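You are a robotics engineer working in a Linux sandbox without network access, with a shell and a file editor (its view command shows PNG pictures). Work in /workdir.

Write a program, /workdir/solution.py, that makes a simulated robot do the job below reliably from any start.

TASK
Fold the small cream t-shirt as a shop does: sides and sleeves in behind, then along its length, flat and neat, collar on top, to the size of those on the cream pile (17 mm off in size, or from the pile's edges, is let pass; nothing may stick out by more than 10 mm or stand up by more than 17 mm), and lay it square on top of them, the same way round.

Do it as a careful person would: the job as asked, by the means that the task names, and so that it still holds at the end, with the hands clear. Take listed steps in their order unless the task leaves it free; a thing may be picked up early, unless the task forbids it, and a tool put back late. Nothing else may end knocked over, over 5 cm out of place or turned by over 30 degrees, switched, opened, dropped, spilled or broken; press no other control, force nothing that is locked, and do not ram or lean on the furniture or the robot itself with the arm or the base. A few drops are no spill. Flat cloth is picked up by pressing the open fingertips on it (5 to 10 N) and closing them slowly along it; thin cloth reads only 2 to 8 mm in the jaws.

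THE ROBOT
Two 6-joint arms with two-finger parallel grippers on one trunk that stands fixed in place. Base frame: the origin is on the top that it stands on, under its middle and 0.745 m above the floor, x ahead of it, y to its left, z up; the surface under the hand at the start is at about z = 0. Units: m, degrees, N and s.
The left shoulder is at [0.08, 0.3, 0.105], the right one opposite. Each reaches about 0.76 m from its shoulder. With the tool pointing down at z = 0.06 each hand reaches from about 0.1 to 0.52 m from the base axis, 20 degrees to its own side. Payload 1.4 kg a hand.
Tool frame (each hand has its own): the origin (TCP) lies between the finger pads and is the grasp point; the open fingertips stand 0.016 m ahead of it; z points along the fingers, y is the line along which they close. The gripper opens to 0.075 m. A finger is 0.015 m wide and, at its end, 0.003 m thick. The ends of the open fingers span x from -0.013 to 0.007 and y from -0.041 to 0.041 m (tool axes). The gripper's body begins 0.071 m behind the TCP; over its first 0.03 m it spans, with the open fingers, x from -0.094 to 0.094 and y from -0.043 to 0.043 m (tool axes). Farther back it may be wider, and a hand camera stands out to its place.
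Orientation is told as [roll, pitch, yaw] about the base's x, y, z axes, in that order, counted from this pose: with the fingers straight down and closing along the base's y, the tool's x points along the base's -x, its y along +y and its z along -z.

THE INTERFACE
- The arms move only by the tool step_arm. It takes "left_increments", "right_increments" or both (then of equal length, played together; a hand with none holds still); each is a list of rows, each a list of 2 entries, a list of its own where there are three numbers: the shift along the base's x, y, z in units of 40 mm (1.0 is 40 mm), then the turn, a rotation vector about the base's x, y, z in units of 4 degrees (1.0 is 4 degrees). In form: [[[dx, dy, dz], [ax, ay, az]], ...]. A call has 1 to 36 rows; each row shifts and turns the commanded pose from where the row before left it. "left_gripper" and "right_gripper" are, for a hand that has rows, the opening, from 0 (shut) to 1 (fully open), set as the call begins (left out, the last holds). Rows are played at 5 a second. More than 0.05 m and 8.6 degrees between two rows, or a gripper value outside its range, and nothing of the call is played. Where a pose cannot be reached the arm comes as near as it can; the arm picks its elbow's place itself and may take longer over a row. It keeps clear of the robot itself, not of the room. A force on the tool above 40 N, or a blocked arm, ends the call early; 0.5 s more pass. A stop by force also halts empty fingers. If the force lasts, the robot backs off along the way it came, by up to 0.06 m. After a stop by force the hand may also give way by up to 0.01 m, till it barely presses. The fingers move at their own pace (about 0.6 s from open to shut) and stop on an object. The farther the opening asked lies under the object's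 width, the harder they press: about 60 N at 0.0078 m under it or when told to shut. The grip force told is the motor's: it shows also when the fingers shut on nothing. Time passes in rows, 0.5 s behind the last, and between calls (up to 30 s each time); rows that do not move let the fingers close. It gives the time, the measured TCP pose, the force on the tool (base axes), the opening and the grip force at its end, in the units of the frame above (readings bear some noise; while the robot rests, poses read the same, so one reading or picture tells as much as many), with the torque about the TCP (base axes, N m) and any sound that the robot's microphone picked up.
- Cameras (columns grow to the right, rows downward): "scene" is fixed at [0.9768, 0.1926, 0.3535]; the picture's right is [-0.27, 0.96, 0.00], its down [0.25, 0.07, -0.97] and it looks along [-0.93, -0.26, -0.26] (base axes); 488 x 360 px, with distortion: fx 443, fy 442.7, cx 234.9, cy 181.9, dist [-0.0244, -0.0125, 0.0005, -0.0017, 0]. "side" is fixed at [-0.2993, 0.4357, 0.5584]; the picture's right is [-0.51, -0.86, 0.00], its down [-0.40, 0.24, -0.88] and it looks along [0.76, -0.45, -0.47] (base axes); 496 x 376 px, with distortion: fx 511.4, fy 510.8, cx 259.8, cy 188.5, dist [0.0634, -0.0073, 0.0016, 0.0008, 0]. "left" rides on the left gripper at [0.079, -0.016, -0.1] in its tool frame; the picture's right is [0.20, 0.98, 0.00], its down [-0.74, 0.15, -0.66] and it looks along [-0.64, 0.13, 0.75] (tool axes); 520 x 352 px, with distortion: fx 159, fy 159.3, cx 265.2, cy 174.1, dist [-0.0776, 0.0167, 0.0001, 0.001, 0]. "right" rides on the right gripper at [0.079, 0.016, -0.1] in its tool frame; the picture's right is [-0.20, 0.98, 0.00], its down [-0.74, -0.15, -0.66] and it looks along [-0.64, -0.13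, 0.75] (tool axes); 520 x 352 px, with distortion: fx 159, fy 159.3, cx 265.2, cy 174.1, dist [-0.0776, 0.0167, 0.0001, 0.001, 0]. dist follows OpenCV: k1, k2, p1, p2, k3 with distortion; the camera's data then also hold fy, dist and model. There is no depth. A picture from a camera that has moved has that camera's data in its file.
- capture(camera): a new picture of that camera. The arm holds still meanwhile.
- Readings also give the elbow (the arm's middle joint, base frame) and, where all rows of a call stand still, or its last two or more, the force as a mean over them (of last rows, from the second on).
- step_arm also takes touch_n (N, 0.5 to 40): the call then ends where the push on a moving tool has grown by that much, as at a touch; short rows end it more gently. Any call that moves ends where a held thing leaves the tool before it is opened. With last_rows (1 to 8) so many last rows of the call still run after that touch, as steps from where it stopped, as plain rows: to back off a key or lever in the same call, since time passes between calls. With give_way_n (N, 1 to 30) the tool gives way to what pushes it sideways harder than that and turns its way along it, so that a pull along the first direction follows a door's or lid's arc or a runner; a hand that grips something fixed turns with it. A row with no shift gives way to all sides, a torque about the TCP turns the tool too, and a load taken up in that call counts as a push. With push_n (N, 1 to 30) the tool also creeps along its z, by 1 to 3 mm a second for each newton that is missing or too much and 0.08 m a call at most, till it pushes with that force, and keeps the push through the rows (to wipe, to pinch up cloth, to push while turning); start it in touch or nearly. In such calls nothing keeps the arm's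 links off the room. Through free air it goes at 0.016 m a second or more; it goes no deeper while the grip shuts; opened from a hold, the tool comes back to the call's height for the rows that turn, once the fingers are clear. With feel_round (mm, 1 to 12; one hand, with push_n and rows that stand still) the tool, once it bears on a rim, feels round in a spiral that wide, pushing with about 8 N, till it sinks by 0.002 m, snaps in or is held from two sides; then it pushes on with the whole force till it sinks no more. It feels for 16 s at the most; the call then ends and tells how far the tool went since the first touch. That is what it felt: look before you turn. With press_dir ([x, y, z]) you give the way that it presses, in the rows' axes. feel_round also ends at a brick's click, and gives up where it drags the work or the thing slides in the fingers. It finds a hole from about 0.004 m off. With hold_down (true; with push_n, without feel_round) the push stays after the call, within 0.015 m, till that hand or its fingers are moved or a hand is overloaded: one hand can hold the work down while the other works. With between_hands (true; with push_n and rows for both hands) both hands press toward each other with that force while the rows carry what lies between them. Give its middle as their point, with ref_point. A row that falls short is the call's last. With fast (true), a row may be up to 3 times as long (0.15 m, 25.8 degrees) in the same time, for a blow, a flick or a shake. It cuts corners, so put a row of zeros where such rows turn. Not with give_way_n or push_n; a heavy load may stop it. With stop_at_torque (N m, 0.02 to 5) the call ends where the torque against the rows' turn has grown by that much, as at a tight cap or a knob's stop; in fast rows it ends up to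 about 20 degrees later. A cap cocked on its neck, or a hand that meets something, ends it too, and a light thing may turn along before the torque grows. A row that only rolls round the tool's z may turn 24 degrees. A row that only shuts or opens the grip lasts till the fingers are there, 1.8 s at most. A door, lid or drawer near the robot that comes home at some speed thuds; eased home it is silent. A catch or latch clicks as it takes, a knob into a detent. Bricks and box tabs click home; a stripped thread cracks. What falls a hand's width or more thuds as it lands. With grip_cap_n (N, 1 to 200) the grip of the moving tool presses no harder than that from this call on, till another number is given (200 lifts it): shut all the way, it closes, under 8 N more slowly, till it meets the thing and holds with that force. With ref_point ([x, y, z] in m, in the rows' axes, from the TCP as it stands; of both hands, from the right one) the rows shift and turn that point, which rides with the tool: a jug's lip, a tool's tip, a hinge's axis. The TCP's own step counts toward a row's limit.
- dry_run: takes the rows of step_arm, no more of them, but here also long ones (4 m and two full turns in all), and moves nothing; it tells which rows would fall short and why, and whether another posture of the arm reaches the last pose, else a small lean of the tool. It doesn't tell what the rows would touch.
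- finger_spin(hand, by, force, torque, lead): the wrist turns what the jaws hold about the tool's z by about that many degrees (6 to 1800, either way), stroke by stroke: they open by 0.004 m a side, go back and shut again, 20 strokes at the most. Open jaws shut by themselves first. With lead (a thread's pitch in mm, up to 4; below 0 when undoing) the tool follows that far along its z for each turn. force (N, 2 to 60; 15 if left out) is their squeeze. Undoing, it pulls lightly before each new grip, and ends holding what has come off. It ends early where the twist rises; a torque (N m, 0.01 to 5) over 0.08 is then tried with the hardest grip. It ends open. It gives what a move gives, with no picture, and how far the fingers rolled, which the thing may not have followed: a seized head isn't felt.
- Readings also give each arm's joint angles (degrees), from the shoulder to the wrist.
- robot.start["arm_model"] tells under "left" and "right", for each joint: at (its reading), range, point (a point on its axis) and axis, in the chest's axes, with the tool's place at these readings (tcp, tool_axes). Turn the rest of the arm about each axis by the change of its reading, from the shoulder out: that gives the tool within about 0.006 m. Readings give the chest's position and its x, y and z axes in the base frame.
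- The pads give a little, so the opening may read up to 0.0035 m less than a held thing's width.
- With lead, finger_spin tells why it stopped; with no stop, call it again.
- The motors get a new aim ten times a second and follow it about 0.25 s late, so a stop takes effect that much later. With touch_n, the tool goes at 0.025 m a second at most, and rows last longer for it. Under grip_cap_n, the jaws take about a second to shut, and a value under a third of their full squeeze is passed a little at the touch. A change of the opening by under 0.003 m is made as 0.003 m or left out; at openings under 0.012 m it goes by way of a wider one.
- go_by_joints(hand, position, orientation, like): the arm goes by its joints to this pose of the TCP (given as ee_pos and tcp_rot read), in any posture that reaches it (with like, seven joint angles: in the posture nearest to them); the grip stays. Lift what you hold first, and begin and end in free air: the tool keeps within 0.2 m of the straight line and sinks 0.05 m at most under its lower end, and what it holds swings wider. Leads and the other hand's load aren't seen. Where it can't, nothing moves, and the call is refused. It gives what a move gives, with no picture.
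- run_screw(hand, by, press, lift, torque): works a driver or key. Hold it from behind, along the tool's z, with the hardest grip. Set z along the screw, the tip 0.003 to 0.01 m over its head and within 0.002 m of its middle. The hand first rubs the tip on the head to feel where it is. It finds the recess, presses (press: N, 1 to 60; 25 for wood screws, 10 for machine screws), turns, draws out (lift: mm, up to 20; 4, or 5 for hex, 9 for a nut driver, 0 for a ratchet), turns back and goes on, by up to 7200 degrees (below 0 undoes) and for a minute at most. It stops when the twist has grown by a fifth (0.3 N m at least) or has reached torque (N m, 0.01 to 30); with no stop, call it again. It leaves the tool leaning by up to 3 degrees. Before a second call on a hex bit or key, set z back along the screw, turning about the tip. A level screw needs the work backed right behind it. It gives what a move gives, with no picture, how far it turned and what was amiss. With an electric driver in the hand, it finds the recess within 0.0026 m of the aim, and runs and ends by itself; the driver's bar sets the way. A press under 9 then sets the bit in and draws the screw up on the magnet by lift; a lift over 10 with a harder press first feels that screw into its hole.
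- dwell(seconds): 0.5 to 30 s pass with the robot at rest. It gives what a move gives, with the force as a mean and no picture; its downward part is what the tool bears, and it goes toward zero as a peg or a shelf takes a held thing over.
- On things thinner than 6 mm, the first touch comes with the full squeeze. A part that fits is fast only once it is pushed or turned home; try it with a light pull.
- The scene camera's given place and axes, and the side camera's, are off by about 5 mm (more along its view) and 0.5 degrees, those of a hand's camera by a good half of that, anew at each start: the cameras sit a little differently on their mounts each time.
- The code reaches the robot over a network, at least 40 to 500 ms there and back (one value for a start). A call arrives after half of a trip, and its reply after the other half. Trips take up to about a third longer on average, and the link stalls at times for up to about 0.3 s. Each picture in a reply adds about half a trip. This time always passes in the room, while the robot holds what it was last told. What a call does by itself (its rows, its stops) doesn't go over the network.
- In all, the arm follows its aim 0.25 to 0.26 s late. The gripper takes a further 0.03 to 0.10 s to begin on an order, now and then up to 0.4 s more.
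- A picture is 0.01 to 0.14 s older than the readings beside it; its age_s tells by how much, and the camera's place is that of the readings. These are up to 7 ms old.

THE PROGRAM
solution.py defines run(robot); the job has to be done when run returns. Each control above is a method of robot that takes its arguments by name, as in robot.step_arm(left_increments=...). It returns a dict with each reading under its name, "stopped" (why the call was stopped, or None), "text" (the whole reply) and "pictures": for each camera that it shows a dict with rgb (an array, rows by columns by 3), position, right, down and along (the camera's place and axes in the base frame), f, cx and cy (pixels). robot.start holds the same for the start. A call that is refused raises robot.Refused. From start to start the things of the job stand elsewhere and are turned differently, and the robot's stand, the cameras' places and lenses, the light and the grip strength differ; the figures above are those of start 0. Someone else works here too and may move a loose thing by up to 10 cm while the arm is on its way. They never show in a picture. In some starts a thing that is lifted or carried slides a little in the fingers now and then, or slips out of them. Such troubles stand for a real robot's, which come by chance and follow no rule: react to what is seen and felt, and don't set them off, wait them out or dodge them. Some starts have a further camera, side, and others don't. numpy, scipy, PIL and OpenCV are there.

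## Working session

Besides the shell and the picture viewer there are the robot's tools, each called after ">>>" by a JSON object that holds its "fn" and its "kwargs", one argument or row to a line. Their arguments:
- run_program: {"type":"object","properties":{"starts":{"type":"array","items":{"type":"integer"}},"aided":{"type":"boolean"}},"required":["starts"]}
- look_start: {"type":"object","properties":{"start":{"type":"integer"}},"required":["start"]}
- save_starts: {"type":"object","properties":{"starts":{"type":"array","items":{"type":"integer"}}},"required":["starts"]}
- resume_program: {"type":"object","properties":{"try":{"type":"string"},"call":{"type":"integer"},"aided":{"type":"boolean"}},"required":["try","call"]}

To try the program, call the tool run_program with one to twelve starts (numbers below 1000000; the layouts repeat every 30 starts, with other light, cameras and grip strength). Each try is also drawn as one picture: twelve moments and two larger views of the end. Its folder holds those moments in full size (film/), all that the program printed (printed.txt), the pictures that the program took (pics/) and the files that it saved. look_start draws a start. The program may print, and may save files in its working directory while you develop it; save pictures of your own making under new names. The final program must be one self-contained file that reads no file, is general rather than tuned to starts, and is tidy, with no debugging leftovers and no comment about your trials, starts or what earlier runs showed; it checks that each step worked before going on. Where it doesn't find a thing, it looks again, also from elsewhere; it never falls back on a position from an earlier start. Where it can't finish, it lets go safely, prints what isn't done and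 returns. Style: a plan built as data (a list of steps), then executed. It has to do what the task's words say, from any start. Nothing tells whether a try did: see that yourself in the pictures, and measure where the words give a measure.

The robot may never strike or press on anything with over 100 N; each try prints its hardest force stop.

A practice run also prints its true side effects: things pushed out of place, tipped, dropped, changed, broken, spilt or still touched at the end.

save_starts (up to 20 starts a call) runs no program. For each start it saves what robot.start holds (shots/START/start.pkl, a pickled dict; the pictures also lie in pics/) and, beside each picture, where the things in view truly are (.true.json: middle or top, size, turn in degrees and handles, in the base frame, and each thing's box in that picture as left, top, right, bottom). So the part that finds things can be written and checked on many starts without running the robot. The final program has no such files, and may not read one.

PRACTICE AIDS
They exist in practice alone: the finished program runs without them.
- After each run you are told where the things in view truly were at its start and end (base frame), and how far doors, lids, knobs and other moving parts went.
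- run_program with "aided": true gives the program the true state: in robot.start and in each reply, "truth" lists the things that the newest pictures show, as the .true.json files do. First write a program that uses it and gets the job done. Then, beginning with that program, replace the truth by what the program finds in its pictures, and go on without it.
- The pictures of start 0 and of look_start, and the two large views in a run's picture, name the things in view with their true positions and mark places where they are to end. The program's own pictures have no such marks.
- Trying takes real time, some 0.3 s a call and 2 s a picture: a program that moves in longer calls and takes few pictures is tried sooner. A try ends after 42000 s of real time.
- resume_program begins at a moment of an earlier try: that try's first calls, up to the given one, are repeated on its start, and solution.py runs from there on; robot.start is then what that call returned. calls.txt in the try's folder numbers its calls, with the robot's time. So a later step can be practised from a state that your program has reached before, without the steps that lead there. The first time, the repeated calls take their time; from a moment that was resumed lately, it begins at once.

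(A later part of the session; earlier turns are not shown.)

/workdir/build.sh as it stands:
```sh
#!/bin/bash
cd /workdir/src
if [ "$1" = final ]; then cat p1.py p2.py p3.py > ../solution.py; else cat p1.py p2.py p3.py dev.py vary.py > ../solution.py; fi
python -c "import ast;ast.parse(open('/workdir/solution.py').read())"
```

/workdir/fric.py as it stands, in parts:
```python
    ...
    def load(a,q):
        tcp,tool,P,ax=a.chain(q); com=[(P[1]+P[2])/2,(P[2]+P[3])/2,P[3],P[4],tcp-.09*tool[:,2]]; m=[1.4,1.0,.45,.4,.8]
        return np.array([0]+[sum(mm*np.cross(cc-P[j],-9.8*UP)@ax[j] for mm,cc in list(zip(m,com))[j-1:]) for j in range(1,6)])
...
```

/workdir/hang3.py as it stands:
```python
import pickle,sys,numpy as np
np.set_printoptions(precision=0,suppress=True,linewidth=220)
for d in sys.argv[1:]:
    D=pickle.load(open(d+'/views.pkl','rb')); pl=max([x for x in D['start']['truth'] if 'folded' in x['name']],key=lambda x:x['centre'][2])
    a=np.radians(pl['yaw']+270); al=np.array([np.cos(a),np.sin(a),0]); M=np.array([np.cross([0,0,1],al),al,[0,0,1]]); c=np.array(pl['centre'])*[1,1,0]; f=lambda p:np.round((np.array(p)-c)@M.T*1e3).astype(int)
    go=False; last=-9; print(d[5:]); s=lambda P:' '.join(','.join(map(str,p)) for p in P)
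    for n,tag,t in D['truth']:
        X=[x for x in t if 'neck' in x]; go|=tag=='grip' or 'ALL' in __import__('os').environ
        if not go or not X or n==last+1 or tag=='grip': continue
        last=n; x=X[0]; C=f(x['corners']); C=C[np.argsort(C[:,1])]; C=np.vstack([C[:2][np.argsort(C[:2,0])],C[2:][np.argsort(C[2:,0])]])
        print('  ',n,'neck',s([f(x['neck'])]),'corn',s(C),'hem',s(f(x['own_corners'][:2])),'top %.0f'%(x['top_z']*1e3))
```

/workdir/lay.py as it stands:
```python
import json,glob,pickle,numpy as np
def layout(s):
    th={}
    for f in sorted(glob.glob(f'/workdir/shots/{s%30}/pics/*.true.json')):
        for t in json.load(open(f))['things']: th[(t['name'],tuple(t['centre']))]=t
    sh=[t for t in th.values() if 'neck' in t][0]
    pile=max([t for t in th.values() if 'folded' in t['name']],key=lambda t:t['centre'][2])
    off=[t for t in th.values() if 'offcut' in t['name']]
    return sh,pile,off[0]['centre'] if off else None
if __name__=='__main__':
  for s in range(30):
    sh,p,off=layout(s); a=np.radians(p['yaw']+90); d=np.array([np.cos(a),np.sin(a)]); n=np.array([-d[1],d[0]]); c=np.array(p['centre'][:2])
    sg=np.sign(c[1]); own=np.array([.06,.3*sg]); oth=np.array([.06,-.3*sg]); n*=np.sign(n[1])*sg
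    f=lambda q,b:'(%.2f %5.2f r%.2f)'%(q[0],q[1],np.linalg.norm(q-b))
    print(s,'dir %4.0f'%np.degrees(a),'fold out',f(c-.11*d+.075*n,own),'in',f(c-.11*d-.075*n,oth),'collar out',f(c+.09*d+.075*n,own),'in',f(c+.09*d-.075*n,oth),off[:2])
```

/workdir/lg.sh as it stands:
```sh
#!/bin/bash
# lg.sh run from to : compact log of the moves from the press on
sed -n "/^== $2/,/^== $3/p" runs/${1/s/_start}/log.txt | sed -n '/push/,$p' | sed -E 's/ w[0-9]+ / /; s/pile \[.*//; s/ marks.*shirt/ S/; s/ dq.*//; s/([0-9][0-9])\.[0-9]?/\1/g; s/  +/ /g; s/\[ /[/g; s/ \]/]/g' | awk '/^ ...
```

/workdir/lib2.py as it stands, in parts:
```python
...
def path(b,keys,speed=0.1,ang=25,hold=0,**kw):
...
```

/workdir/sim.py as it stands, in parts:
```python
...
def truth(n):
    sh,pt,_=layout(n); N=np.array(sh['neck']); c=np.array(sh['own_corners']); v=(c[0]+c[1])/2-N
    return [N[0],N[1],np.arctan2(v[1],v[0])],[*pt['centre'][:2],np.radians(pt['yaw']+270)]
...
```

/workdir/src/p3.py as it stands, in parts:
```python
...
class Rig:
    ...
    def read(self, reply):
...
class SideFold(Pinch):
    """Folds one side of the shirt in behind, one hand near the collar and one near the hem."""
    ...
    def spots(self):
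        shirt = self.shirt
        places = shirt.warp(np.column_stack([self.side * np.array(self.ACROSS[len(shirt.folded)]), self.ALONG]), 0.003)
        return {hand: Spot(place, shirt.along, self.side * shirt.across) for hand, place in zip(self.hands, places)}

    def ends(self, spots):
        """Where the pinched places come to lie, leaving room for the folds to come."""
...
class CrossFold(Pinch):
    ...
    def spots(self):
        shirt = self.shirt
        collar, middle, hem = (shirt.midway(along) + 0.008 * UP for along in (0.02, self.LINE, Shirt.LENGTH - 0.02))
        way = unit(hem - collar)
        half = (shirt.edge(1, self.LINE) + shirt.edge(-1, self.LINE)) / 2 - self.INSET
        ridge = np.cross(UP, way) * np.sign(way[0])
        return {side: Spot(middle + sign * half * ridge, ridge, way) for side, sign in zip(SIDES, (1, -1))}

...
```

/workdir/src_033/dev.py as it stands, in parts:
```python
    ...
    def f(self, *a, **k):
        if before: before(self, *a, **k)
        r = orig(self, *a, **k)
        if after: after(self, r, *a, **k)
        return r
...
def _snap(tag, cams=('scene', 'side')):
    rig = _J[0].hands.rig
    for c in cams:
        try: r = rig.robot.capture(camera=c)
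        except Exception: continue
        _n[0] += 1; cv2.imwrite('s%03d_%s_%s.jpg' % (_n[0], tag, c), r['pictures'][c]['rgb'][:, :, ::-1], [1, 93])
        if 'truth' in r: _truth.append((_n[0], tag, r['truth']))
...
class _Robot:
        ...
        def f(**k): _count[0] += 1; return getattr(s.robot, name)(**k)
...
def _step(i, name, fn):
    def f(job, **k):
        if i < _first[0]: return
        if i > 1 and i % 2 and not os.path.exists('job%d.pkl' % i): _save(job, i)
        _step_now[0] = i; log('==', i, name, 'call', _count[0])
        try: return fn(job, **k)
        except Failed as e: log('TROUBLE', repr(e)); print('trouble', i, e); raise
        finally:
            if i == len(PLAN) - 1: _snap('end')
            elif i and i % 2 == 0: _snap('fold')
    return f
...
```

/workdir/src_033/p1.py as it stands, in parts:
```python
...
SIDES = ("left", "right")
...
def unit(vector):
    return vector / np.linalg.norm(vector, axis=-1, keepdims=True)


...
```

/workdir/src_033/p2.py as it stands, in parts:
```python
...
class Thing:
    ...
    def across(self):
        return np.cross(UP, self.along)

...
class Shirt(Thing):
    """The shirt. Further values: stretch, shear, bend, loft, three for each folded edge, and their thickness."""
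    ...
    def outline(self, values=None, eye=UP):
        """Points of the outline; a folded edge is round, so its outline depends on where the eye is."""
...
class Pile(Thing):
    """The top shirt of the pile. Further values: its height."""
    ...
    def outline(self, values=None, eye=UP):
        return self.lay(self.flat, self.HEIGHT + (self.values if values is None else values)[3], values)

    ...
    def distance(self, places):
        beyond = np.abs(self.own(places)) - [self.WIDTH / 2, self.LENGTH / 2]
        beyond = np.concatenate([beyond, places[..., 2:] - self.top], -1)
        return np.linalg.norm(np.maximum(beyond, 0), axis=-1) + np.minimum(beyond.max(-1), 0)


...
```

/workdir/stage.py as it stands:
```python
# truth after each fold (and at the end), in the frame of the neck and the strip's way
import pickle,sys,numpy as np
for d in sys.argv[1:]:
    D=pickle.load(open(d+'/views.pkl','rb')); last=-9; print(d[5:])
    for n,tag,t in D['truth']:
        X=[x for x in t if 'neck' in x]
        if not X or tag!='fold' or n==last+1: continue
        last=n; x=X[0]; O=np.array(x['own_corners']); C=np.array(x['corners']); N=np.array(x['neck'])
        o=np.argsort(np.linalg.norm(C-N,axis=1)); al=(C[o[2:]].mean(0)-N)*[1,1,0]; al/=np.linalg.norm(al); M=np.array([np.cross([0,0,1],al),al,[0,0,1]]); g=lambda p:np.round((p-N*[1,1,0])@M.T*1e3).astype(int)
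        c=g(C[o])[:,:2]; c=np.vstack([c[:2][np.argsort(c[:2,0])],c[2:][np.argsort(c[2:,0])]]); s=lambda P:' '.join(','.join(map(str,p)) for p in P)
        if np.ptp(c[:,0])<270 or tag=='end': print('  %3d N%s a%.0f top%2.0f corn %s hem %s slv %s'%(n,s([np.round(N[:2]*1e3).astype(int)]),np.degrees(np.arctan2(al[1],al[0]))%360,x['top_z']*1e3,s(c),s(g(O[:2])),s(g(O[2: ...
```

```bash
cd /workdir && python - <<'E'
p='src/dev.py'; s=open(p).read()
s=s.replace("            elif i and i % 2 == 0: _snap('fold')","            elif 0 < i < 10 and i % 2 == 0: _snap('fold')")
open(p,'w').write(s)
E
./build.sh
```

```text
(no output)
```

>>> {"fn": "run_program", "kwargs": {
  "starts": [38,40,45,44,88,108,80,33],
  "aided": true
}}

```text
start 38: the program ran to its end; ended at 315 s after 189 calls; force stops 0; side effects: none; picture: runs/037_start38/film.png
truly, at the start (base frame, m): small cream t-shirt middle [0.354, -0.103, 0.002], its own corners (two of the hem, then the upper outer ends) [[0.117, 0.056, 0.002], [0.129, -0.277, 0.002], [0.478, -0.351, 0.003], [0.46, 0.153, 0.003]], the middle of its top edge [0.557, -0.096, 0.002], 100% lying open; folded cream t-shirt middle [0.303, 0.349, 0.031], turned -94.0 degrees; folded cream t-shirt middle [0.302, 0.337, 0.01], turned -96.0 degrees; paper offcut middle [0.23, -0.53, 0.015], its own corners [[0.173, -0.495, 0.015], [0.168, -0.555, 0.015], [0.287, -0.565, 0.015], [0.292, -0.505, 0.015]], 100% lying open; desk fan middle [0.652, -0.545, 0.215], turned -20.0 degrees; desk fan speed dial middle [0.628, -0.611, 0.062], turned to 0.0 degrees (shut 0.0, open 120.0); desk fan vanes middle [0.637, -0.585, 0.28], turned to 0.0 degrees (shut 0.0, open 180.0); blank watercolour sheet middle [0.245,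 -0.68, 0.015], its own corners [[0.155, -0.625, 0.015], [0.161, -0.744, 0.015], [0.335, -0.735, 0.015], [0.329, -0.616, 0.015]], 100% lying open
truly, at the end (base frame, m): small cream t-shirt middle [0.285, 0.352, 0.055], its own corners (two of the hem, then the upper outer ends) [[0.314, 0.355, 0.056], [0.307, 0.322, 0.06], [0.343, 0.378, 0.06], [0.341, 0.308, 0.057]], the middle of its top edge [0.391, 0.349, 0.043], 27% lying open; folded cream t-shirt middle [0.303, 0.349, 0.031], turned -94.0 degrees; folded cream t-shirt middle [0.302, 0.337, 0.01], turned -96.0 degrees
truly, parts that move: desk fan speed dial turns from 0 (shut) to 120 (open) degrees: 0 at the start, 0 to 0 on the way, 0 at the end; desk fan vanes turns from 0 (shut) to 180 (open) degrees: 0 at the start, 0 to 0 on the way, 0 at the end
The shirt lies folded on the pile.

start 40: the program ran to its end; ended at 281 s after 194 calls; force stops 0; side effects: none; picture: runs/037_start40/film.png
truly, at the start (base frame, m): small cream t-shirt middle [0.397, -0.111, 0.002], its own corners (two of the hem, then the upper outer ends) [[0.168, 0.058, 0.002], [0.164, -0.275, 0.002], [0.509, -0.365, 0.003], [0.515, 0.14, 0.003]], the middle of its top edge [0.6, -0.114, 0.002], 100% lying open; folded cream t-shirt middle [0.382, 0.346, 0.031], turned -83.0 degrees; folded cream t-shirt middle [0.384, 0.342, 0.01], turned -86.0 degrees; paper offcut middle [0.23, -0.53, 0.015], its own corners [[0.173, -0.495, 0.015], [0.168, -0.555, 0.015], [0.287, -0.565, 0.015], [0.292, -0.505, 0.015]], 100% lying open; desk fan middle [0.652, -0.545, 0.215], turned -20.0 degrees; desk fan speed dial middle [0.628, -0.611, 0.062], turned to 0.0 degrees (shut 0.0, open 120.0); desk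 fan vanes middle [0.637, -0.585, 0.28], turned to 0.0 degrees (shut 0.0, open 180.0); blank watercolour sheet middle [0.245, -0.68, 0.015], its own corners [[0.155, -0.625, 0.015], [0.161, -0.744, 0.015], [0.335, -0.735, 0.015], [0.329, -0.616, 0.015]], 100% lying open
truly, at the end (base frame, m): small cream t-shirt middle [0.373, 0.353, 0.054], its own corners (two of the hem, then the upper outer ends) [[0.392, 0.368, 0.052], [0.395, 0.339, 0.056], [0.428, 0.401, 0.064], [0.443, 0.33, 0.048]], the middle of its top edge [0.481, 0.375, 0.043], 27% lying open; folded cream t-shirt middle [0.382, 0.343, 0.031], turned -83.0 degrees; folded cream t-shirt middle [0.384, 0.339, 0.01], turned -85.0 degrees
truly, parts that move: desk fan speed dial turns from 0 (shut) to 120 (open) degrees: 0 at the start, 0 to 0 on the way, 0 at the end; desk fan vanes turns from 0 (shut) to 180 (open) degrees: 0 at the start, 0 to 0 on the way, 0 at the end
The shirt lies folded on the pile.

start 45: the program ran to its end; ended at 362 s after 199 calls; force stops 0; side effects: none; picture: runs/037_start45/film.png
truly, at the start (base frame, m): small cream t-shirt middle [0.297, 0.062, 0.002], its own corners (two of the hem, then the upper outer ends) [[0.529, -0.103, 0.002], [0.528, 0.23, 0.002], [0.181, 0.314, 0.003], [0.184, -0.191, 0.003]], the middle of its top edge [0.094, 0.061, 0.002], 100% lying open; folded cream t-shirt middle [0.403, -0.365, 0.031], turned 84.0 degrees; folded cream t-shirt middle [0.406, -0.351, 0.01], turned 81.0 degrees; paper offcut middle [0.37, 0.53, 0.015], its own corners [[0.427, 0.495, 0.015], [0.432, 0.555, 0.015], [0.313, 0.565, 0.015], [0.308, 0.505, 0.015]], 100% lying open; blank watercolour sheet middle [0.355, 0.68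, 0.015], its own corners [[0.445, 0.625, 0.015], [0.439, 0.744, 0.015], [0.265, 0.735, 0.015], [0.271, 0.616, 0.015]], 100% lying open
truly, at the end (base frame, m): small cream t-shirt middle [0.413, -0.374, 0.054], its own corners (two of the hem, then the upper outer ends) [[0.333, -0.422, 0.043], [0.337, -0.325, 0.044], [0.352, -0.413, 0.055], [0.373, -0.321, 0.058]], the middle of its top edge [0.323, -0.367, 0.043], 26% lying open; folded cream t-shirt middle [0.403, -0.365, 0.031], turned 84.0 degrees; folded cream t-shirt middle [0.406, -0.351, 0.01], turned 81.0 degrees
The shirt lies folded on the pile.

start 44: the program ran to its end; ended at 301 s after 202 calls; force stops 0; side effects: none; picture: runs/037_start44/film.png
truly, at the start (base frame, m): small cream t-shirt middle [0.412, -0.131, 0.002], its own corners (two of the hem, then the upper outer ends) [[0.183, 0.039, 0.002], [0.178, -0.294, 0.002], [0.522, -0.385, 0.003], [0.531, 0.119, 0.003]], the middle of its top edge [0.615, -0.134, 0.002], 100% lying open; folded cream t-shirt middle [0.277, 0.236, 0.031], turned -93.0 degrees; folded cream t-shirt middle [0.275, 0.224, 0.01], turned -95.0 degrees; paper offcut middle [0.28, -0.58, 0.015], its own corners [[0.223, -0.545, 0.015], [0.218, -0.605, 0.015], [0.337, -0.615, 0.015], [0.342, -0.555, 0.015]], 100% lying open; desk fan middle [0.702, -0.595, 0.215], turned -20.0 degrees
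truly, at the end (base frame, m): small cream t-shirt middle [0.247, 0.214, 0.06], its own corners (two of the hem, then the upper outer ends) [[0.27, 0.216, 0.043], [0.288, 0.171, 0.056], [0.305, 0.253, 0.047], [0.296, 0.174, 0.051]], the middle of its top edge [0.364, 0.214, 0.043], 25% lying open; folded cream t-shirt middle [0.26, 0.21, 0.031], turned -77.0 degrees; folded cream t-shirt middle [0.277, 0.232, 0.01], turned -96.0 degrees
Not done as asked: the shirt lies 20 mm off the pile's edges.

start 88: the program ran to its end; ended at 293 s after 190 calls; force stops 0; side effects: none; picture: runs/037_start88/film.png
truly, at the start (base frame, m): small cream t-shirt middle [0.381, -0.081, 0.002], its own corners (two of the hem, then the upper outer ends) [[0.12, 0.033, 0.002], [0.19, -0.292, 0.002], [0.546, -0.303, 0.003], [0.44, 0.19, 0.003]], the middle of its top edge [0.579, -0.038, 0.002], 100% lying open; folded cream t-shirt middle [0.355, 0.35, 0.031], turned -57.0 degrees; folded cream t-shirt middle [0.357, 0.339, 0.01], turned -59.0 degrees; paper offcut middle [0.23, -0.53, 0.015], its own corners [[0.173, -0.495, 0.015], [0.168, -0.555, 0.015], [0.287, -0.565, 0.015], [0.292, -0.505, 0.015]], 100% lying open; desk fan middle [0.652, -0.545, 0.215], turned -20.0 degrees; desk fan speed dial middle [0.628, -0.611, 0.062], turned to 0.0 degrees (shut 0.0, open 120.0); desk fan vanes middle [0.637, -0.585, 0.28], turned to 0.0 degrees (shut 0.0, open 180.0); blank watercolour sheet middle [0.245, -0.68, 0.015], its own corners [[0.155, -0.625, 0.015], [0.161, -0.744, 0.015], [0.335, -0.735, 0.015], [0.329, -0.616, 0.015]], 100% lying open
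truly, at the end (base frame, m): small cream t-shirt middle [0.343, 0.342, 0.054], its own corners (two of the hem, then the upper outer ends) [[0.361, 0.397, 0.051], [0.373, 0.312, 0.052], [0.362, 0.408, 0.06], [0.417, 0.326, 0.048]], the middle of its top edge [0.439, 0.398, 0.043], 27% lying open; folded cream t-shirt middle [0.354, 0.349, 0.031], turned -56.0 degrees; folded cream t-shirt middle [0.357, 0.338, 0.01], turned -59.0 degrees
truly, parts that move: desk fan speed dial turns from 0 (shut) to 120 (open) degrees: 0 at the start, 0 to 0 on the way, 0 at the end; desk fan vanes turns from 0 (shut) to 180 (open) degrees: 0 at the start, 0 to 0 on the way, 0 at the end
The shirt lies folded on the pile.

start 108: the program ran to its end; ended at 283 s after 189 calls; force stops 0; side effects: none; picture: runs/037_start108/film.png
truly, at the start (base frame, m): small cream t-shirt middle [0.374, -0.066, 0.002], its own corners (two of the hem, then the upper outer ends) [[0.127, 0.075, 0.002], [0.161, -0.256, 0.002], [0.514, -0.306, 0.003], [0.462, 0.196, 0.003]], the middle of its top edge [0.576, -0.046, 0.002], 100% lying open; folded cream t-shirt middle [0.275, 0.348, 0.031], turned -90.0 degrees; folded cream t-shirt middle [0.274, 0.339, 0.01], turned -92.0 degrees; paper offcut middle [0.23, -0.53, 0.015], its own corners [[0.173, -0.495, 0.015], [0.168, -0.555, 0.015], [0.287, -0.565, 0.015], [0.292, -0.505, 0.015]], 100% lying open; desk fan middle [0.652, -0.545, 0.215], turned -20.0 degrees; desk fan speed dial middle [0.628, -0.611, 0.062], turned to 0.0 degrees (shut 0.0, open 120.0); desk fan vanes middle [0.637, -0.585, 0.28], turned to 0.0 degrees (shut 0.0, open 180.0); blank watercolour sheet middle [0.245, -0.68, 0.015],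 its own corners [[0.155, -0.625, 0.015], [0.161, -0.744, 0.015], [0.335, -0.735, 0.015], [0.329, -0.616, 0.015]], 100% lying open
truly, at the end (base frame, m): small cream t-shirt middle [0.256, 0.355, 0.054], its own corners (two of the hem, then the upper outer ends) [[0.306, 0.385, 0.054], [0.294, 0.342, 0.056], [0.323, 0.37, 0.055], [0.331, 0.331, 0.043]], the middle of its top edge [0.369, 0.336, 0.043], 28% lying open; folded cream t-shirt middle [0.275, 0.348, 0.031], turned -90.0 degrees; folded cream t-shirt middle [0.274, 0.339, 0.01], turned -92.0 degrees
truly, parts that move: desk fan speed dial turns from 0 (shut) to 120 (open) degrees: 0 at the start, 0 to 0 on the way, 0 at the end; desk fan vanes turns from 0 (shut) to 180 (open) degrees: 0 at the start, 0 to 0 on the way, 0 at the end
The shirt lies folded on the pile.

start 80: the program ran to its end; ended at 310 s after 196 calls; force stops 0; side effects: none; picture: runs/037_start80/film.png
truly, at the start (base frame, m): small cream t-shirt middle [0.318, 0.12, 0.002], its own corners (two of the hem, then the upper outer ends) [[0.559, -0.033, 0.002], [0.539, 0.299, 0.002], [0.189, 0.365, 0.003], [0.218, -0.139, 0.003]], the middle of its top edge [0.115, 0.108, 0.002], 100% lying open; folded cream t-shirt middle [0.466, -0.206, 0.031], turned 74.0 degrees; folded cream t-shirt middle [0.471, -0.198, 0.01], turned 71.0 degrees; paper offcut middle [0.42, 0.58, 0.015], its own corners [[0.477, 0.545, 0.015], [0.482, 0.605, 0.015], [0.363, 0.615, 0.015], [0.358, 0.555, 0.015]], 100% lying open; blank watercolour sheet middle [0.405, 0.73, 0.015], its own corners [[0.495, 0.675, 0.015], [0.489, 0.794, 0.015], [0.315, 0.785, 0.015], [0.321, 0.666, 0.015]], 100% lying open
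truly, at the end (base frame, m): small cream t-shirt middle [0.459, -0.222, 0.057], its own corners (two of the hem, then the upper outer ends) [[0.426, -0.237, 0.058], [0.429, -0.182, 0.055], [0.398, -0.254, 0.059], [0.406, -0.163, 0.05]], the middle of its top edge [0.372, -0.19, 0.043], 24% lying open; folded cream t-shirt middle [0.465, -0.206, 0.031], turned 73.0 degrees; folded cream t-shirt middle [0.471, -0.199, 0.01], turned 71.0 degrees
Not done as asked: the shirt lies 23 mm off the pile's edges.

start 33: the program ran to its end; ended at 290 s after 195 calls; force stops 0; side effects: none; picture: runs/037_start33/film.png
truly, at the start (base frame, m): small cream t-shirt middle [0.425, -0.163, 0.002], its own corners (two of the hem, then the upper outer ends) [[0.185, -0.008, 0.002], [0.202, -0.341, 0.002], [0.552, -0.409, 0.003], [0.527, 0.095, 0.003]], the middle of its top edge [0.628, -0.152, 0.002], 100% lying open; folded cream t-shirt middle [0.288, 0.33, 0.031], turned -74.0 degrees; folded cream t-shirt middle [0.29, 0.327, 0.01], turned -76.0 degrees; paper offcut middle [0.28, -0.58, 0.015], its own corners [[0.223, -0.545, 0.015], [0.218, -0.605, 0.015], [0.337, -0.615, 0.015], [0.342, -0.555, 0.015]], 100% lying open; desk fan middle [0.702, -0.595, 0.215], turned -20.0 degrees
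truly, at the end (base frame, m): small cream t-shirt middle [0.271, 0.332, 0.054], its own corners (two of the hem, then the upper outer ends) [[0.32, 0.379, 0.05], [0.302, 0.324, 0.051], [0.303, 0.386, 0.065], [0.349, 0.314, 0.053]], the middle of its top edge [0.377, 0.355, 0.043], 27% lying open; folded cream t-shirt middle [0.288, 0.33, 0.031], turned -74.0 degrees; folded cream t-shirt middle [0.29, 0.327, 0.01], turned -76.0 degrees
The shirt lies folded on the pile.
```

```bash
cd /workdir && export OMP_NUM_THREADS=1 OPENBLAS_NUM_THREADS=1; cat top.py | head -30; python top.py v/a.jpg 4 330 037s38 037s40 037s45 037s44 037s88 037s108 037s80 037s33; for s in 38 40 45 44 88 108 80 33; do python stage.py runs/037_start$s | sed -n '1p;4p' | tr '\n' ' '; echo; python hang3.py runs/037_start$s | tail -2; done
```

```text
# top.py out cols size run ... -> the end, seen from above by the near hand, in the estimated pile frame; also the strip before the last fold with run:strip
import sys,pickle,glob,cv2,numpy as np
exec(''.join(open('/workdir/src/%s.py'%n).read() for n in ('p1','p2')),globals())
def load(run): return pickle.load(open(glob.glob('/workdir/runs/'+run.replace('s','_start')+'')[0]+'/views.pkl','rb'))
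def mk(d):
    v=View(d['pic'],d['side'],d['q'],d['tcp'],d['tool'],d['gap']); v.place,v.axes,v.obstacles=d['place'],d['axes'],d['obstacles']; return v
if __name__=='__main__':
  out,cols,size=sys.argv[1],int(sys.argv[2]),int(sys.argv[3]); ims=[]
  for run in sys.argv[4:]:
    D=load(run.split(':')[0]); V=[d for d in D['views'] if 'step' in d]; V=V[-2:]; P=Pile(); P.values=V[-1]['pile']
    d=min(V,key=lambda d:np.linalg.norm(d['place'][:2]-P.values[:2])); v=mk(d); h=.16
    g=np.stack(np.meshgrid(np.linspace(h,-h,size),np.linspace(-h,h,size)),-1)*[-1,1]; px=v.project(P.lay(g*[-1,1],.052)).astype(np.float32)
    im=cv2.remap(d['pic']['rgb'][:,:,::-1].copy(),px[...,0],px[...,1],cv2.INTER_CUBIC); im=np.clip(im*(240/np.percentile(im,98)),0,255).astype(np.uint8)
    f=lambda p:tuple(np.round((np.array(p)*[-1,1]+h)/(2*h)*size).astype(int).tolist())
    cv2.rectangle(im,f((-.0945,-.1145)),f((.0945,.1145)),(0,200,0),1); cv2.rectangle(im,f((-.1115,-.1315)),f((.1115,.1315)),(0,0,255),1); cv2.putText(im,run,(4,16),0,.5,(255,255,0),1); ims.append(im)
  while len(ims)%cols: ims.append(0*ims[0])
  cv2.imwrite(out,np.vstack([np.hstack(ims[i:i+cols]) for i in range(0,len(ims),cols)]),[1,88])
037_start38    55 N321,-4 a178 top41 corn -96,5 87,1 -81,196 81,206 hem 0,83,17 30,90,21 slv -28,56,18 45,56,18 
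   80 neck -6,-86,43 corn -102,-78,50 79,-93,55 -84,105,67 85,110,57 hem -8,-10,58 26,-7,61 top 89
   84 neck -6,-88,43 corn -95,-87,55 82,-93,54 -85,113,59 83,113,55 hem -7,-11,56 27,-6,60 top 77
037_start40    53 N330,-2 a174 top40 corn -100,5 97,13 -83,204 83,207 hem -7,88,19 24,100,21 slv -35,48,26 43,54,13 
   80 neck -15,-99,43 corn -113,-81,45 87,-94,55 -89,104,49 82,96,59 hem -21,-12,54 8,-11,60 top 89
   84 neck -17,-102,43 corn -114,-89,46 86,-95,55 -89,109,46 82,92,56 hem -21,-13,52 9,-12,56 top 75
037_start45    59 N422,-9 a7 top42 corn -88,11 89,1 -92,213 92,208 hem -40,44,4 42,41,3 slv -44,60,17 52,79,14 
   86 neck -10,-77,43 corn -99,-68,42 69,-109,53 -93,109,50 92,90,55 hem -65,-61,43 32,-66,44 top 93
   90 neck -10,-79,43 corn -99,-78,40 72,-109,50 -92,111,47 90,94,54 hem -64,-64,43 33,-70,44 top 76
037_start44    59 N339,-16 a173 top44 corn -90,5 98,17 -79,209 79,199 hem 0,81,11 50,81,9 slv -36,58,19 46,66,4 
   84 neck 19,-84,43 corn -81,-73,45 113,-63,48 -72,92,50 84,111,57 hem 20,7,43 64,-13,60 top 95
   88 neck 17,-88,43 corn -81,-73,46 117,-65,45 -66,100,47 85,119,51 hem 20,6,43 64,-14,56 top 89
037_start88    53 N336,8 a187 top37 corn -89,4 87,5 -78,201 78,214 hem -35,69,10 40,111,10 slv -45,60,22 53,61,9 
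   80 neck 3,-93,43 corn -85,-86,49 91,-80,49 -88,104,56 72,119,52 hem -38,-30,52 41,7,54 top 89
   84 neck 5,-97,43 corn -84,-94,51 93,-84,49 -85,108,52 70,123,47 hem -36,-31,51 42,6,52 top 78
037_start108    53 N350,-45 a180 top42 corn -107,13 90,5 -77,213 77,204 hem -35,75,16 6,81,20 slv -24,54,13 20,49,1 
   78 neck 11,-91,43 corn -107,-76,48 101,-78,48 -87,111,50 76,113,58 hem -35,-30,55 8,-18,58 top 84
   82 neck 12,-94,43 corn -107,-80,47 102,-80,47 -89,115,61 75,117,57 hem -37,-31,54 6,-19,56 top 73
037_start80    53 N447,53 a3 top45 corn -98,14 77,4 -74,217 74,198 hem -22,88,24 29,82,10 slv -49,70,19 47,48,11 
   82 neck -9,-92,43 corn -99,-88,38 61,-109,54 -85,90,68 79,65,61 hem -43,-29,58 13,-39,61 top 95
   86 neck -11,-95,43 corn -104,-84,44 57,-118,51 -84,97,59 78,68,51 hem -41,-30,58 13,-42,55 top 80
037_start33    53 N339,-23 a165 top39 corn -107,15 90,2 -79,211 79,198 hem -38,51,11 7,84,11 slv -44,67,18 38,42,20 
   80 neck -1,-92,43 corn -106,-72,45 86,-88,51 -83,116,63 78,100,62 hem -39,-43,50 9,-9,53 top 88
   84 neck 1,-92,43 corn -108,-75,44 87,-90,50 -82,118,48 79,103,59 hem -38,-44,50 10,-12,51 top 76
```

View /workdir/v/a.jpg

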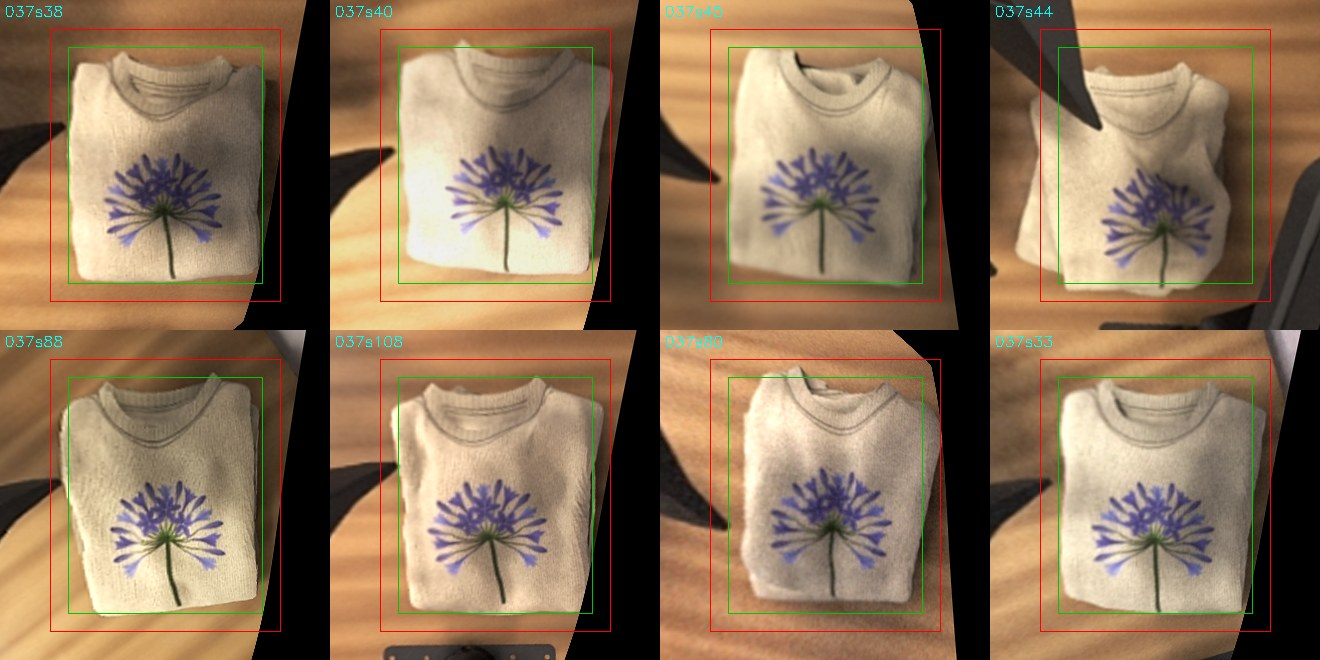

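```bash
cd /workdir && for s in 38 40 45 44 88 108 80 33; do python stage.py runs/037_start$s | sed -n '2,3p' | sed 's/ slv.*//' | tr '\n' ' '; echo; done; ./lg.sh 037s44 9 10 150 | tail -22; python - <<'E'
import pickle
D=pickle.load(open('/workdir/runs/037_start44/views.pkl','rb')); last=None
for n,tag,t in D['truth']:
    p=[(x['centre'],x['yaw']) for x in t if 'folded' in x['name'] and x['centre'][2]>.02]
    if p and p!=last: print(n,tag,p); last=p
E
```

```text
   29 N631,-51 a173 top29 corn -89,10 84,1 -74,424 74,416 hem 6,416,2 20,413,1    43 N573,-52 a173 top35 corn -96,9 86,5 -78,327 78,332 hem 1,259,3 16,270,9 
   29 N639,-59 a172 top28 corn -90,11 94,16 -78,428 78,424 hem 0,421,2 3,411,6    41 N579,-66 a170 top36 corn -91,9 97,18 -79,335 79,324 hem -8,260,7 13,252,6 
   33 N96,-19 a3 top25 corn -87,10 88,6 -85,425 85,423 hem -39,429,2 11,419,2    47 N165,-18 a3 top43 corn -88,13 88,3 -82,332 82,332 hem -36,264,4 31,253,3 
   35 N649,-48 a173 top31 corn -87,11 82,8 -79,426 79,421 hem 1,422,2 9,415,2    47 N595,-34 a176 top42 corn -88,11 96,21 -73,335 73,342 hem 4,283,4 48,284,2 
   29 N647,7 a183 top26 corn -88,13 86,6 -79,425 79,420 hem -11,422,2 26,414,1    41 N587,-9 a182 top38 corn -88,8 87,9 -76,327 76,329 hem -39,253,3 12,260,7 
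   29 N657,5 a184 top26 corn -99,16 87,3 -77,420 77,420 hem -2,417,2 19,415,1    41 N599,-1 a185 top38 corn -99,11 86,4 -77,329 77,328 hem -26,257,2 11,262,8 
   29 N122,11 a7 top32 corn -96,10 53,-10 -76,426 76,420 hem 1,415,2 21,416,2    41 N189,34 a4 top35 corn -96,11 54,-12 -73,336 73,337 hem -7,272,2 28,259,3 
   29 N645,-43 a174 top26 corn -87,11 90,3 -76,421 76,413 hem -5,421,2 4,413,10    41 N590,-46 a172 top32 corn -88,6 90,7 -78,330 78,335 hem -27,259,4 6,272,6 

t218 n8 push=3.0 tips [233 85 48] [227 -104 30] gap [59 59] Fz 4.7 3.9 
t220 n9 push=3.0 tips [233 41 31] [239 -52 28] gap [59 59] Fz 1.9 3.7 
t221 n2 push=3.0 tips [233 35 29] [240 -50 28] gap [59 59] Fz 1.6 2.7 
t222 n3 push=3.0 tips [235 36 29] [241 -48 28] gap [59 59] Fz 1.9 3.9 
t224 n3 open=0.036 tips [229 41 20] [227 -51 17] gap [35 35] Fz 1.6 1.6 
t225 n3 open=0.018 tips [229 48 11] [216 -58 9.7] gap [17 17] Fz 1.9 -0.5 
t226 n3 open=0.0 tips [230 48 9.5] [217 -62 10] gap [3.3 8.5] Fz 4.3 1.8 
t227 n3 tips [229 50 16] [215 -63 23] gap [3.3 8.4] Fz -1.4 -0.8 
t230 n10 tips [232 48 127] [218 -61 126] gap [3.3 8.4] Fz -1.8 -2.0  miss [1.5 1.6 -1.7] [0.1 -4.8 -3.2]
t233 n10 tips [220 179 170] [217 75 168] gap [3.3 8.4] Fz -1.0 -0.6  miss [-0.4 0.2 0.2] [-0.3 -0.2 -1.9]
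 fit73 l [91] tip own [-182 36] z173 S [231 -6.1 172] [-0.1 -245 6.7 2.2 -8.4 -2. -3.1 -2.] 
t236 n8 tips [207 279 162] [203 175 161] gap [3.3 8.4] Fz 1.2 -1.7  miss [-2. -0.8 -0.5] [-2.2 -0.9 -0.2]
t238 n6 tips [224 285 111] [221 180 116] gap [3.3 8.3] Fz 0.7 0.5  miss [-0.8 2. -1.] [-1.8 0.9 3.9]
t241 n7 tips [265 283 80] [261 179 83] gap [3.3 8.4] Fz -0.1 0.1  miss [1.1 2.2 -0.2] [-0.3 1.8 3.3]
t243 n5 tips [262 282 60] [262 180 68] gap [3.3 8.4] Fz -0.7 1.8  miss [2.2 0.8 0.1] [5. 2.9 7.6]
t249 n3 open=0.024 tips [262 282 60] [263 180 64] gap [3.3 24] Fz -0.1 0.7 
t251 n7 tips [261 281 61] [265 121 115] gap [3.3 24] Fz -1.4 -0.5  miss [-0.8 -0.8 0.6] [-0.8 -2.1 -14]
t253 n3 open=0.024 tips [261 281 61] [265 120 115] gap [24 24] Fz -0.6 -0.7 
t255 n7 tips [265 332 131] [265 120 115] gap [24 24] Fz -0.7 -0.5  miss [2.8 -1.4 1.1] [0. 0. 0.]
== 10 press it flat call 172
17 fold [([0.277, 0.236, 0.031], -93.0)]
67 grip [([0.26, 0.21, 0.031], -77.0)]
```

```bash
cd /workdir && export OMP_NUM_THREADS=1 OPENBLAS_NUM_THREADS=1 && cat > v/t21.py <<'E'
import sys; sys.path.insert(0,'/workdir')
from sim import *
for n in range(30):
    sh,pl=truth(n); P=Pile(); P.values=np.r_[pl,0]; S=Shirt(); S.values[:3]=sh; t=np.sign(pl[1])
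    side=int(np.sign(S.across[1])*t); f=SideFold(S,side,SIDES,(t*min(.05,np.abs(P.outline()[:,1]).min()-.07),t*-.15)); e=f.ends(f.spots()); a,b=e['left'].place,e['right'].place; w=unit(b-a)
    m=a+w*(.309+.104-.04); g=P.distance(m+np.linspace(-.09,.09,5)[:,None]*w)
    print(n,'shirt',np.array(sh)*[1e3,1e3,57.3],'pile',np.array(pl)*[1e3,1e3,57.3],'edge',m[:2]*1e3,'gap',g[[0,2,4]]*1e3)
E
python v/t21.py | sed 's/\. */ /g'
```

```text
0 shirt [139 157 2 ] pile [ 495 -275 355 ] edge [556 -21 ] gap [140 163 187 ]
1 shirt [ 632 -207 173 ] pile [364 249 164 ] edge [251 69 ] gap [ 95 110 128 ]
2 shirt [98 68 3 ] pile [ 336 -307 339 ] edge [514 -27 ] gap [184 230 279 ]
3 shirt [ 628 -152 -177 ] pile [288 330 196 ] edge [206 72 ] gap [165 135 152 ]
4 shirt [ 579 -157 171 ] pile [349 264 187 ] edge [197 77 ] gap [ 94 94 155 ]
5 shirt [ 630 -148 176 ] pile [275 284 158 ] edge [232 70 ] gap [ 97 120 143 ]
6 shirt [ 643 -159 176 ] pile [252 230 189 ] edge [245 69 ] gap [88 64 40 ]
7 shirt [ 582 -92 -171 ] pile [358 298 171 ] edge [143 61 ] gap [161 184 239 ]
8 shirt [ 557 -96 -178 ] pile [303 349 176 ] edge [140 78 ] gap [189 190 220 ]
9 shirt [ 598 -167 174 ] pile [305 273 187 ] edge [208 75 ] gap [112 91 116 ]
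10 shirt [ 600 -114 179 ] pile [382 346 187 ] edge [191 76 ] gap [173 185 234 ]
11 shirt [ 566 -84 -178 ] pile [401 331 200 ] edge [149 72 ] gap [163 220 295 ]
12 shirt [116 64 0 ] pile [ 375 -373 368 ] edge [528 -38 ] gap [219 232 276 ]
13 shirt [ 603 -122 -173 ] pile [277 301 183 ] edge [169 71 ] gap [142 129 150 ]
14 shirt [ 615 -134 179 ] pile [277 236 177 ] edge [206 73 ] gap [77 71 76 ]
15 shirt [94 61 0 ] pile [ 403 -365 354 ] edge [506 -41 ] gap [219 239 262 ]
16 shirt [ 630 -115 -178 ] pile [279 221 176 ] edge [213 70 ] gap [64 61 65 ]
17 shirt [ 566 -154 -177 ] pile [302 280 212 ] edge [145 82 ] gap [ 71 124 194 ]
18 shirt [ 576 -46 -174 ] pile [275 348 180 ] edge [151 49 ] gap [200 205 231 ]
19 shirt [ 563 -86 -168 ] pile [267 276 167 ] edge [116 59 ] gap [130 151 187 ]
20 shirt [115 108 3 ] pile [ 466 -206 344 ] edge [533 2 ] gap [ 84 124 164 ]
21 shirt [ 588 -63 -172 ] pile [279 316 194 ] edge [157 50 ] gap [153 150 194 ]
22 shirt [ 607 -159 180 ] pile [400 285 161 ] edge [197 75 ] gap [151 171 213 ]
23 shirt [ 593 -141 173 ] pile [270 332 188 ] edge [202 75 ] gap [173 150 148 ]
24 shirt [615 -88 180 ] pile [292 332 180 ] edge [203 66 ] gap [179 172 177 ]
25 shirt [ 608 -156 176 ] pile [293 264 193 ] edge [212 74 ] gap [103 73 101 ]
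26 shirt [602 -64 179 ] pile [292 306 185 ] edge [192 61 ] gap [152 141 161 ]
27 shirt [ 592 -182 179 ] pile [277 262 195 ] edge [186 77 ] gap [ 94 64 108 ]
28 shirt [ 579 -38 -168 ] pile [355 350 213 ] edge [142 36 ] gap [180 242 317 ]
29 shirt [115 105 5 ] pile [ 471 -245 336 ] edge [541 -24 ] gap [ 85 135 186 ]
```

```bash
cd /workdir && cat > roll.py <<'E'
# roll.py runs/... : truth during the cross folds, along the strip's axis from where the neck lay before them
import pickle,sys,numpy as np
for d in sys.argv[1:]:
    D=pickle.load(open(d+'/views.pkl','rb')); T=[(n,tag,x) for n,tag,t in D['truth'] for x in t if 'neck' in x]; last=-9; o=None; print(d[5:])
    for n,tag,x in T:
        C=np.array(x['corners']); N=np.array(x['neck'])
        if tag=='grip' and x['lies_open']<.33: break
        if n==last+1 and tag!='roll' or x['lies_open']>.58: last=n; continue
        last=n
        if o is None: o=N*[1,1,0]; w=(np.array(x['centre'])-N)*[1,1,0]; w/=np.linalg.norm(w)
        f=lambda P:' '.join('%.0f/%.0f'%((p-o)@w*1e3,p[2]*1e3) for p in np.array(P))
        print('  ',n,tag,'neck',f([N]),'far',f(C[np.argsort(C@w)[2:]]),'hem',f(x['own_corners'][:2]),'mid',f([x['centre']]),'top %.0f'%(x['top_z']*1e3))
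E
python roll.py runs/032_start132 runs/031_start37 2>&1 | head -50; ./lg.sh 037s38 7 8 130
```

```text
032_start132
   9 held neck 0/2 far 330/8 339/12 hem 338/2 343/2 mid 177/13 top 62
   19 fold neck 31/2 far 364/17 373/26 hem 291/2 298/5 mid 217/9 top 45
   31 held neck 74/2 far 360/10 361/14 hem 290/2 295/5 mid 237/16 top 68
   39 fold neck 298/2 far 511/2 520/17 hem 350/3 398/10 mid 424/13 top 41
031_start37
   9 held neck 0/2 far 339/11 351/2 hem 364/2 336/2 mid 179/14 top 66
   19 fold neck 37/2 far 362/26 367/18 hem 301/1 304/3 mid 215/11 top 37
   29 held neck 81/2 far 368/5 370/26 hem 301/2 305/4 mid 243/17 top 70
   37 fold neck 288/2 far 501/25 501/16 hem 358/8 386/13 mid 412/17 top 42

t171 n8 push=7.0 tips [375 28 9.4] [358 -79 4.1] gap [47 46] Fz 4.8 6.6 
 fit51 l [100] tip own [-50 214] z9.7 S [578 -54 171] [-12 -9.2 -32 9.3 91 75 2.2 97 70 -2.9 7.4] 
 fit52 r [82] tip own [57 212] z3.9 S [578 -54 171] [-12 -9.7 -32 9.2 91 75 2.4 97 70 -2.9 7.4] 
t179 n6 push=7.0 open=0.0 tips [378 23 9.4] [361 -76 4.] gap [8.6 6.4] Fz 7.9 8.4 
t180 n3 tips [377 24 10] [356 -80 8.5] gap [8.4 6.2] Fz 2.8 -1.2 
t182 n6 tips [347 39 48] [338 -78 62] gap [5.3 6.2] Fz -0.4 -1.5  miss [-7.5 8.1 -8.5] [-0.2 3.3 5.1]
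t186 n13 tips [214 51 101] [198 -64 105] gap [5.3 6.2] Fz 0.1 1.5  miss [0.8 1. 0.3] [-0.1 -3. 1.8]
t188 n9 tips [143 59 23] [126 -52 24] gap [5.3 6.2] Fz 1.5 0.8  miss [1.7 -1.6 2.2] [0.4 -0.9 0.5]
t194 n3 open=0.028 tips [141 60 22] [125 -52 23] gap [28 28] Fz 0.9 1.3 
t197 n7 tips [141 77 97] [112 -64 101] gap [28 28] Fz -1.4 -1.5  miss [-2.1 0.6 0.2] [-0.2 -0.2 0.6]
== 8 check its size call 107
```

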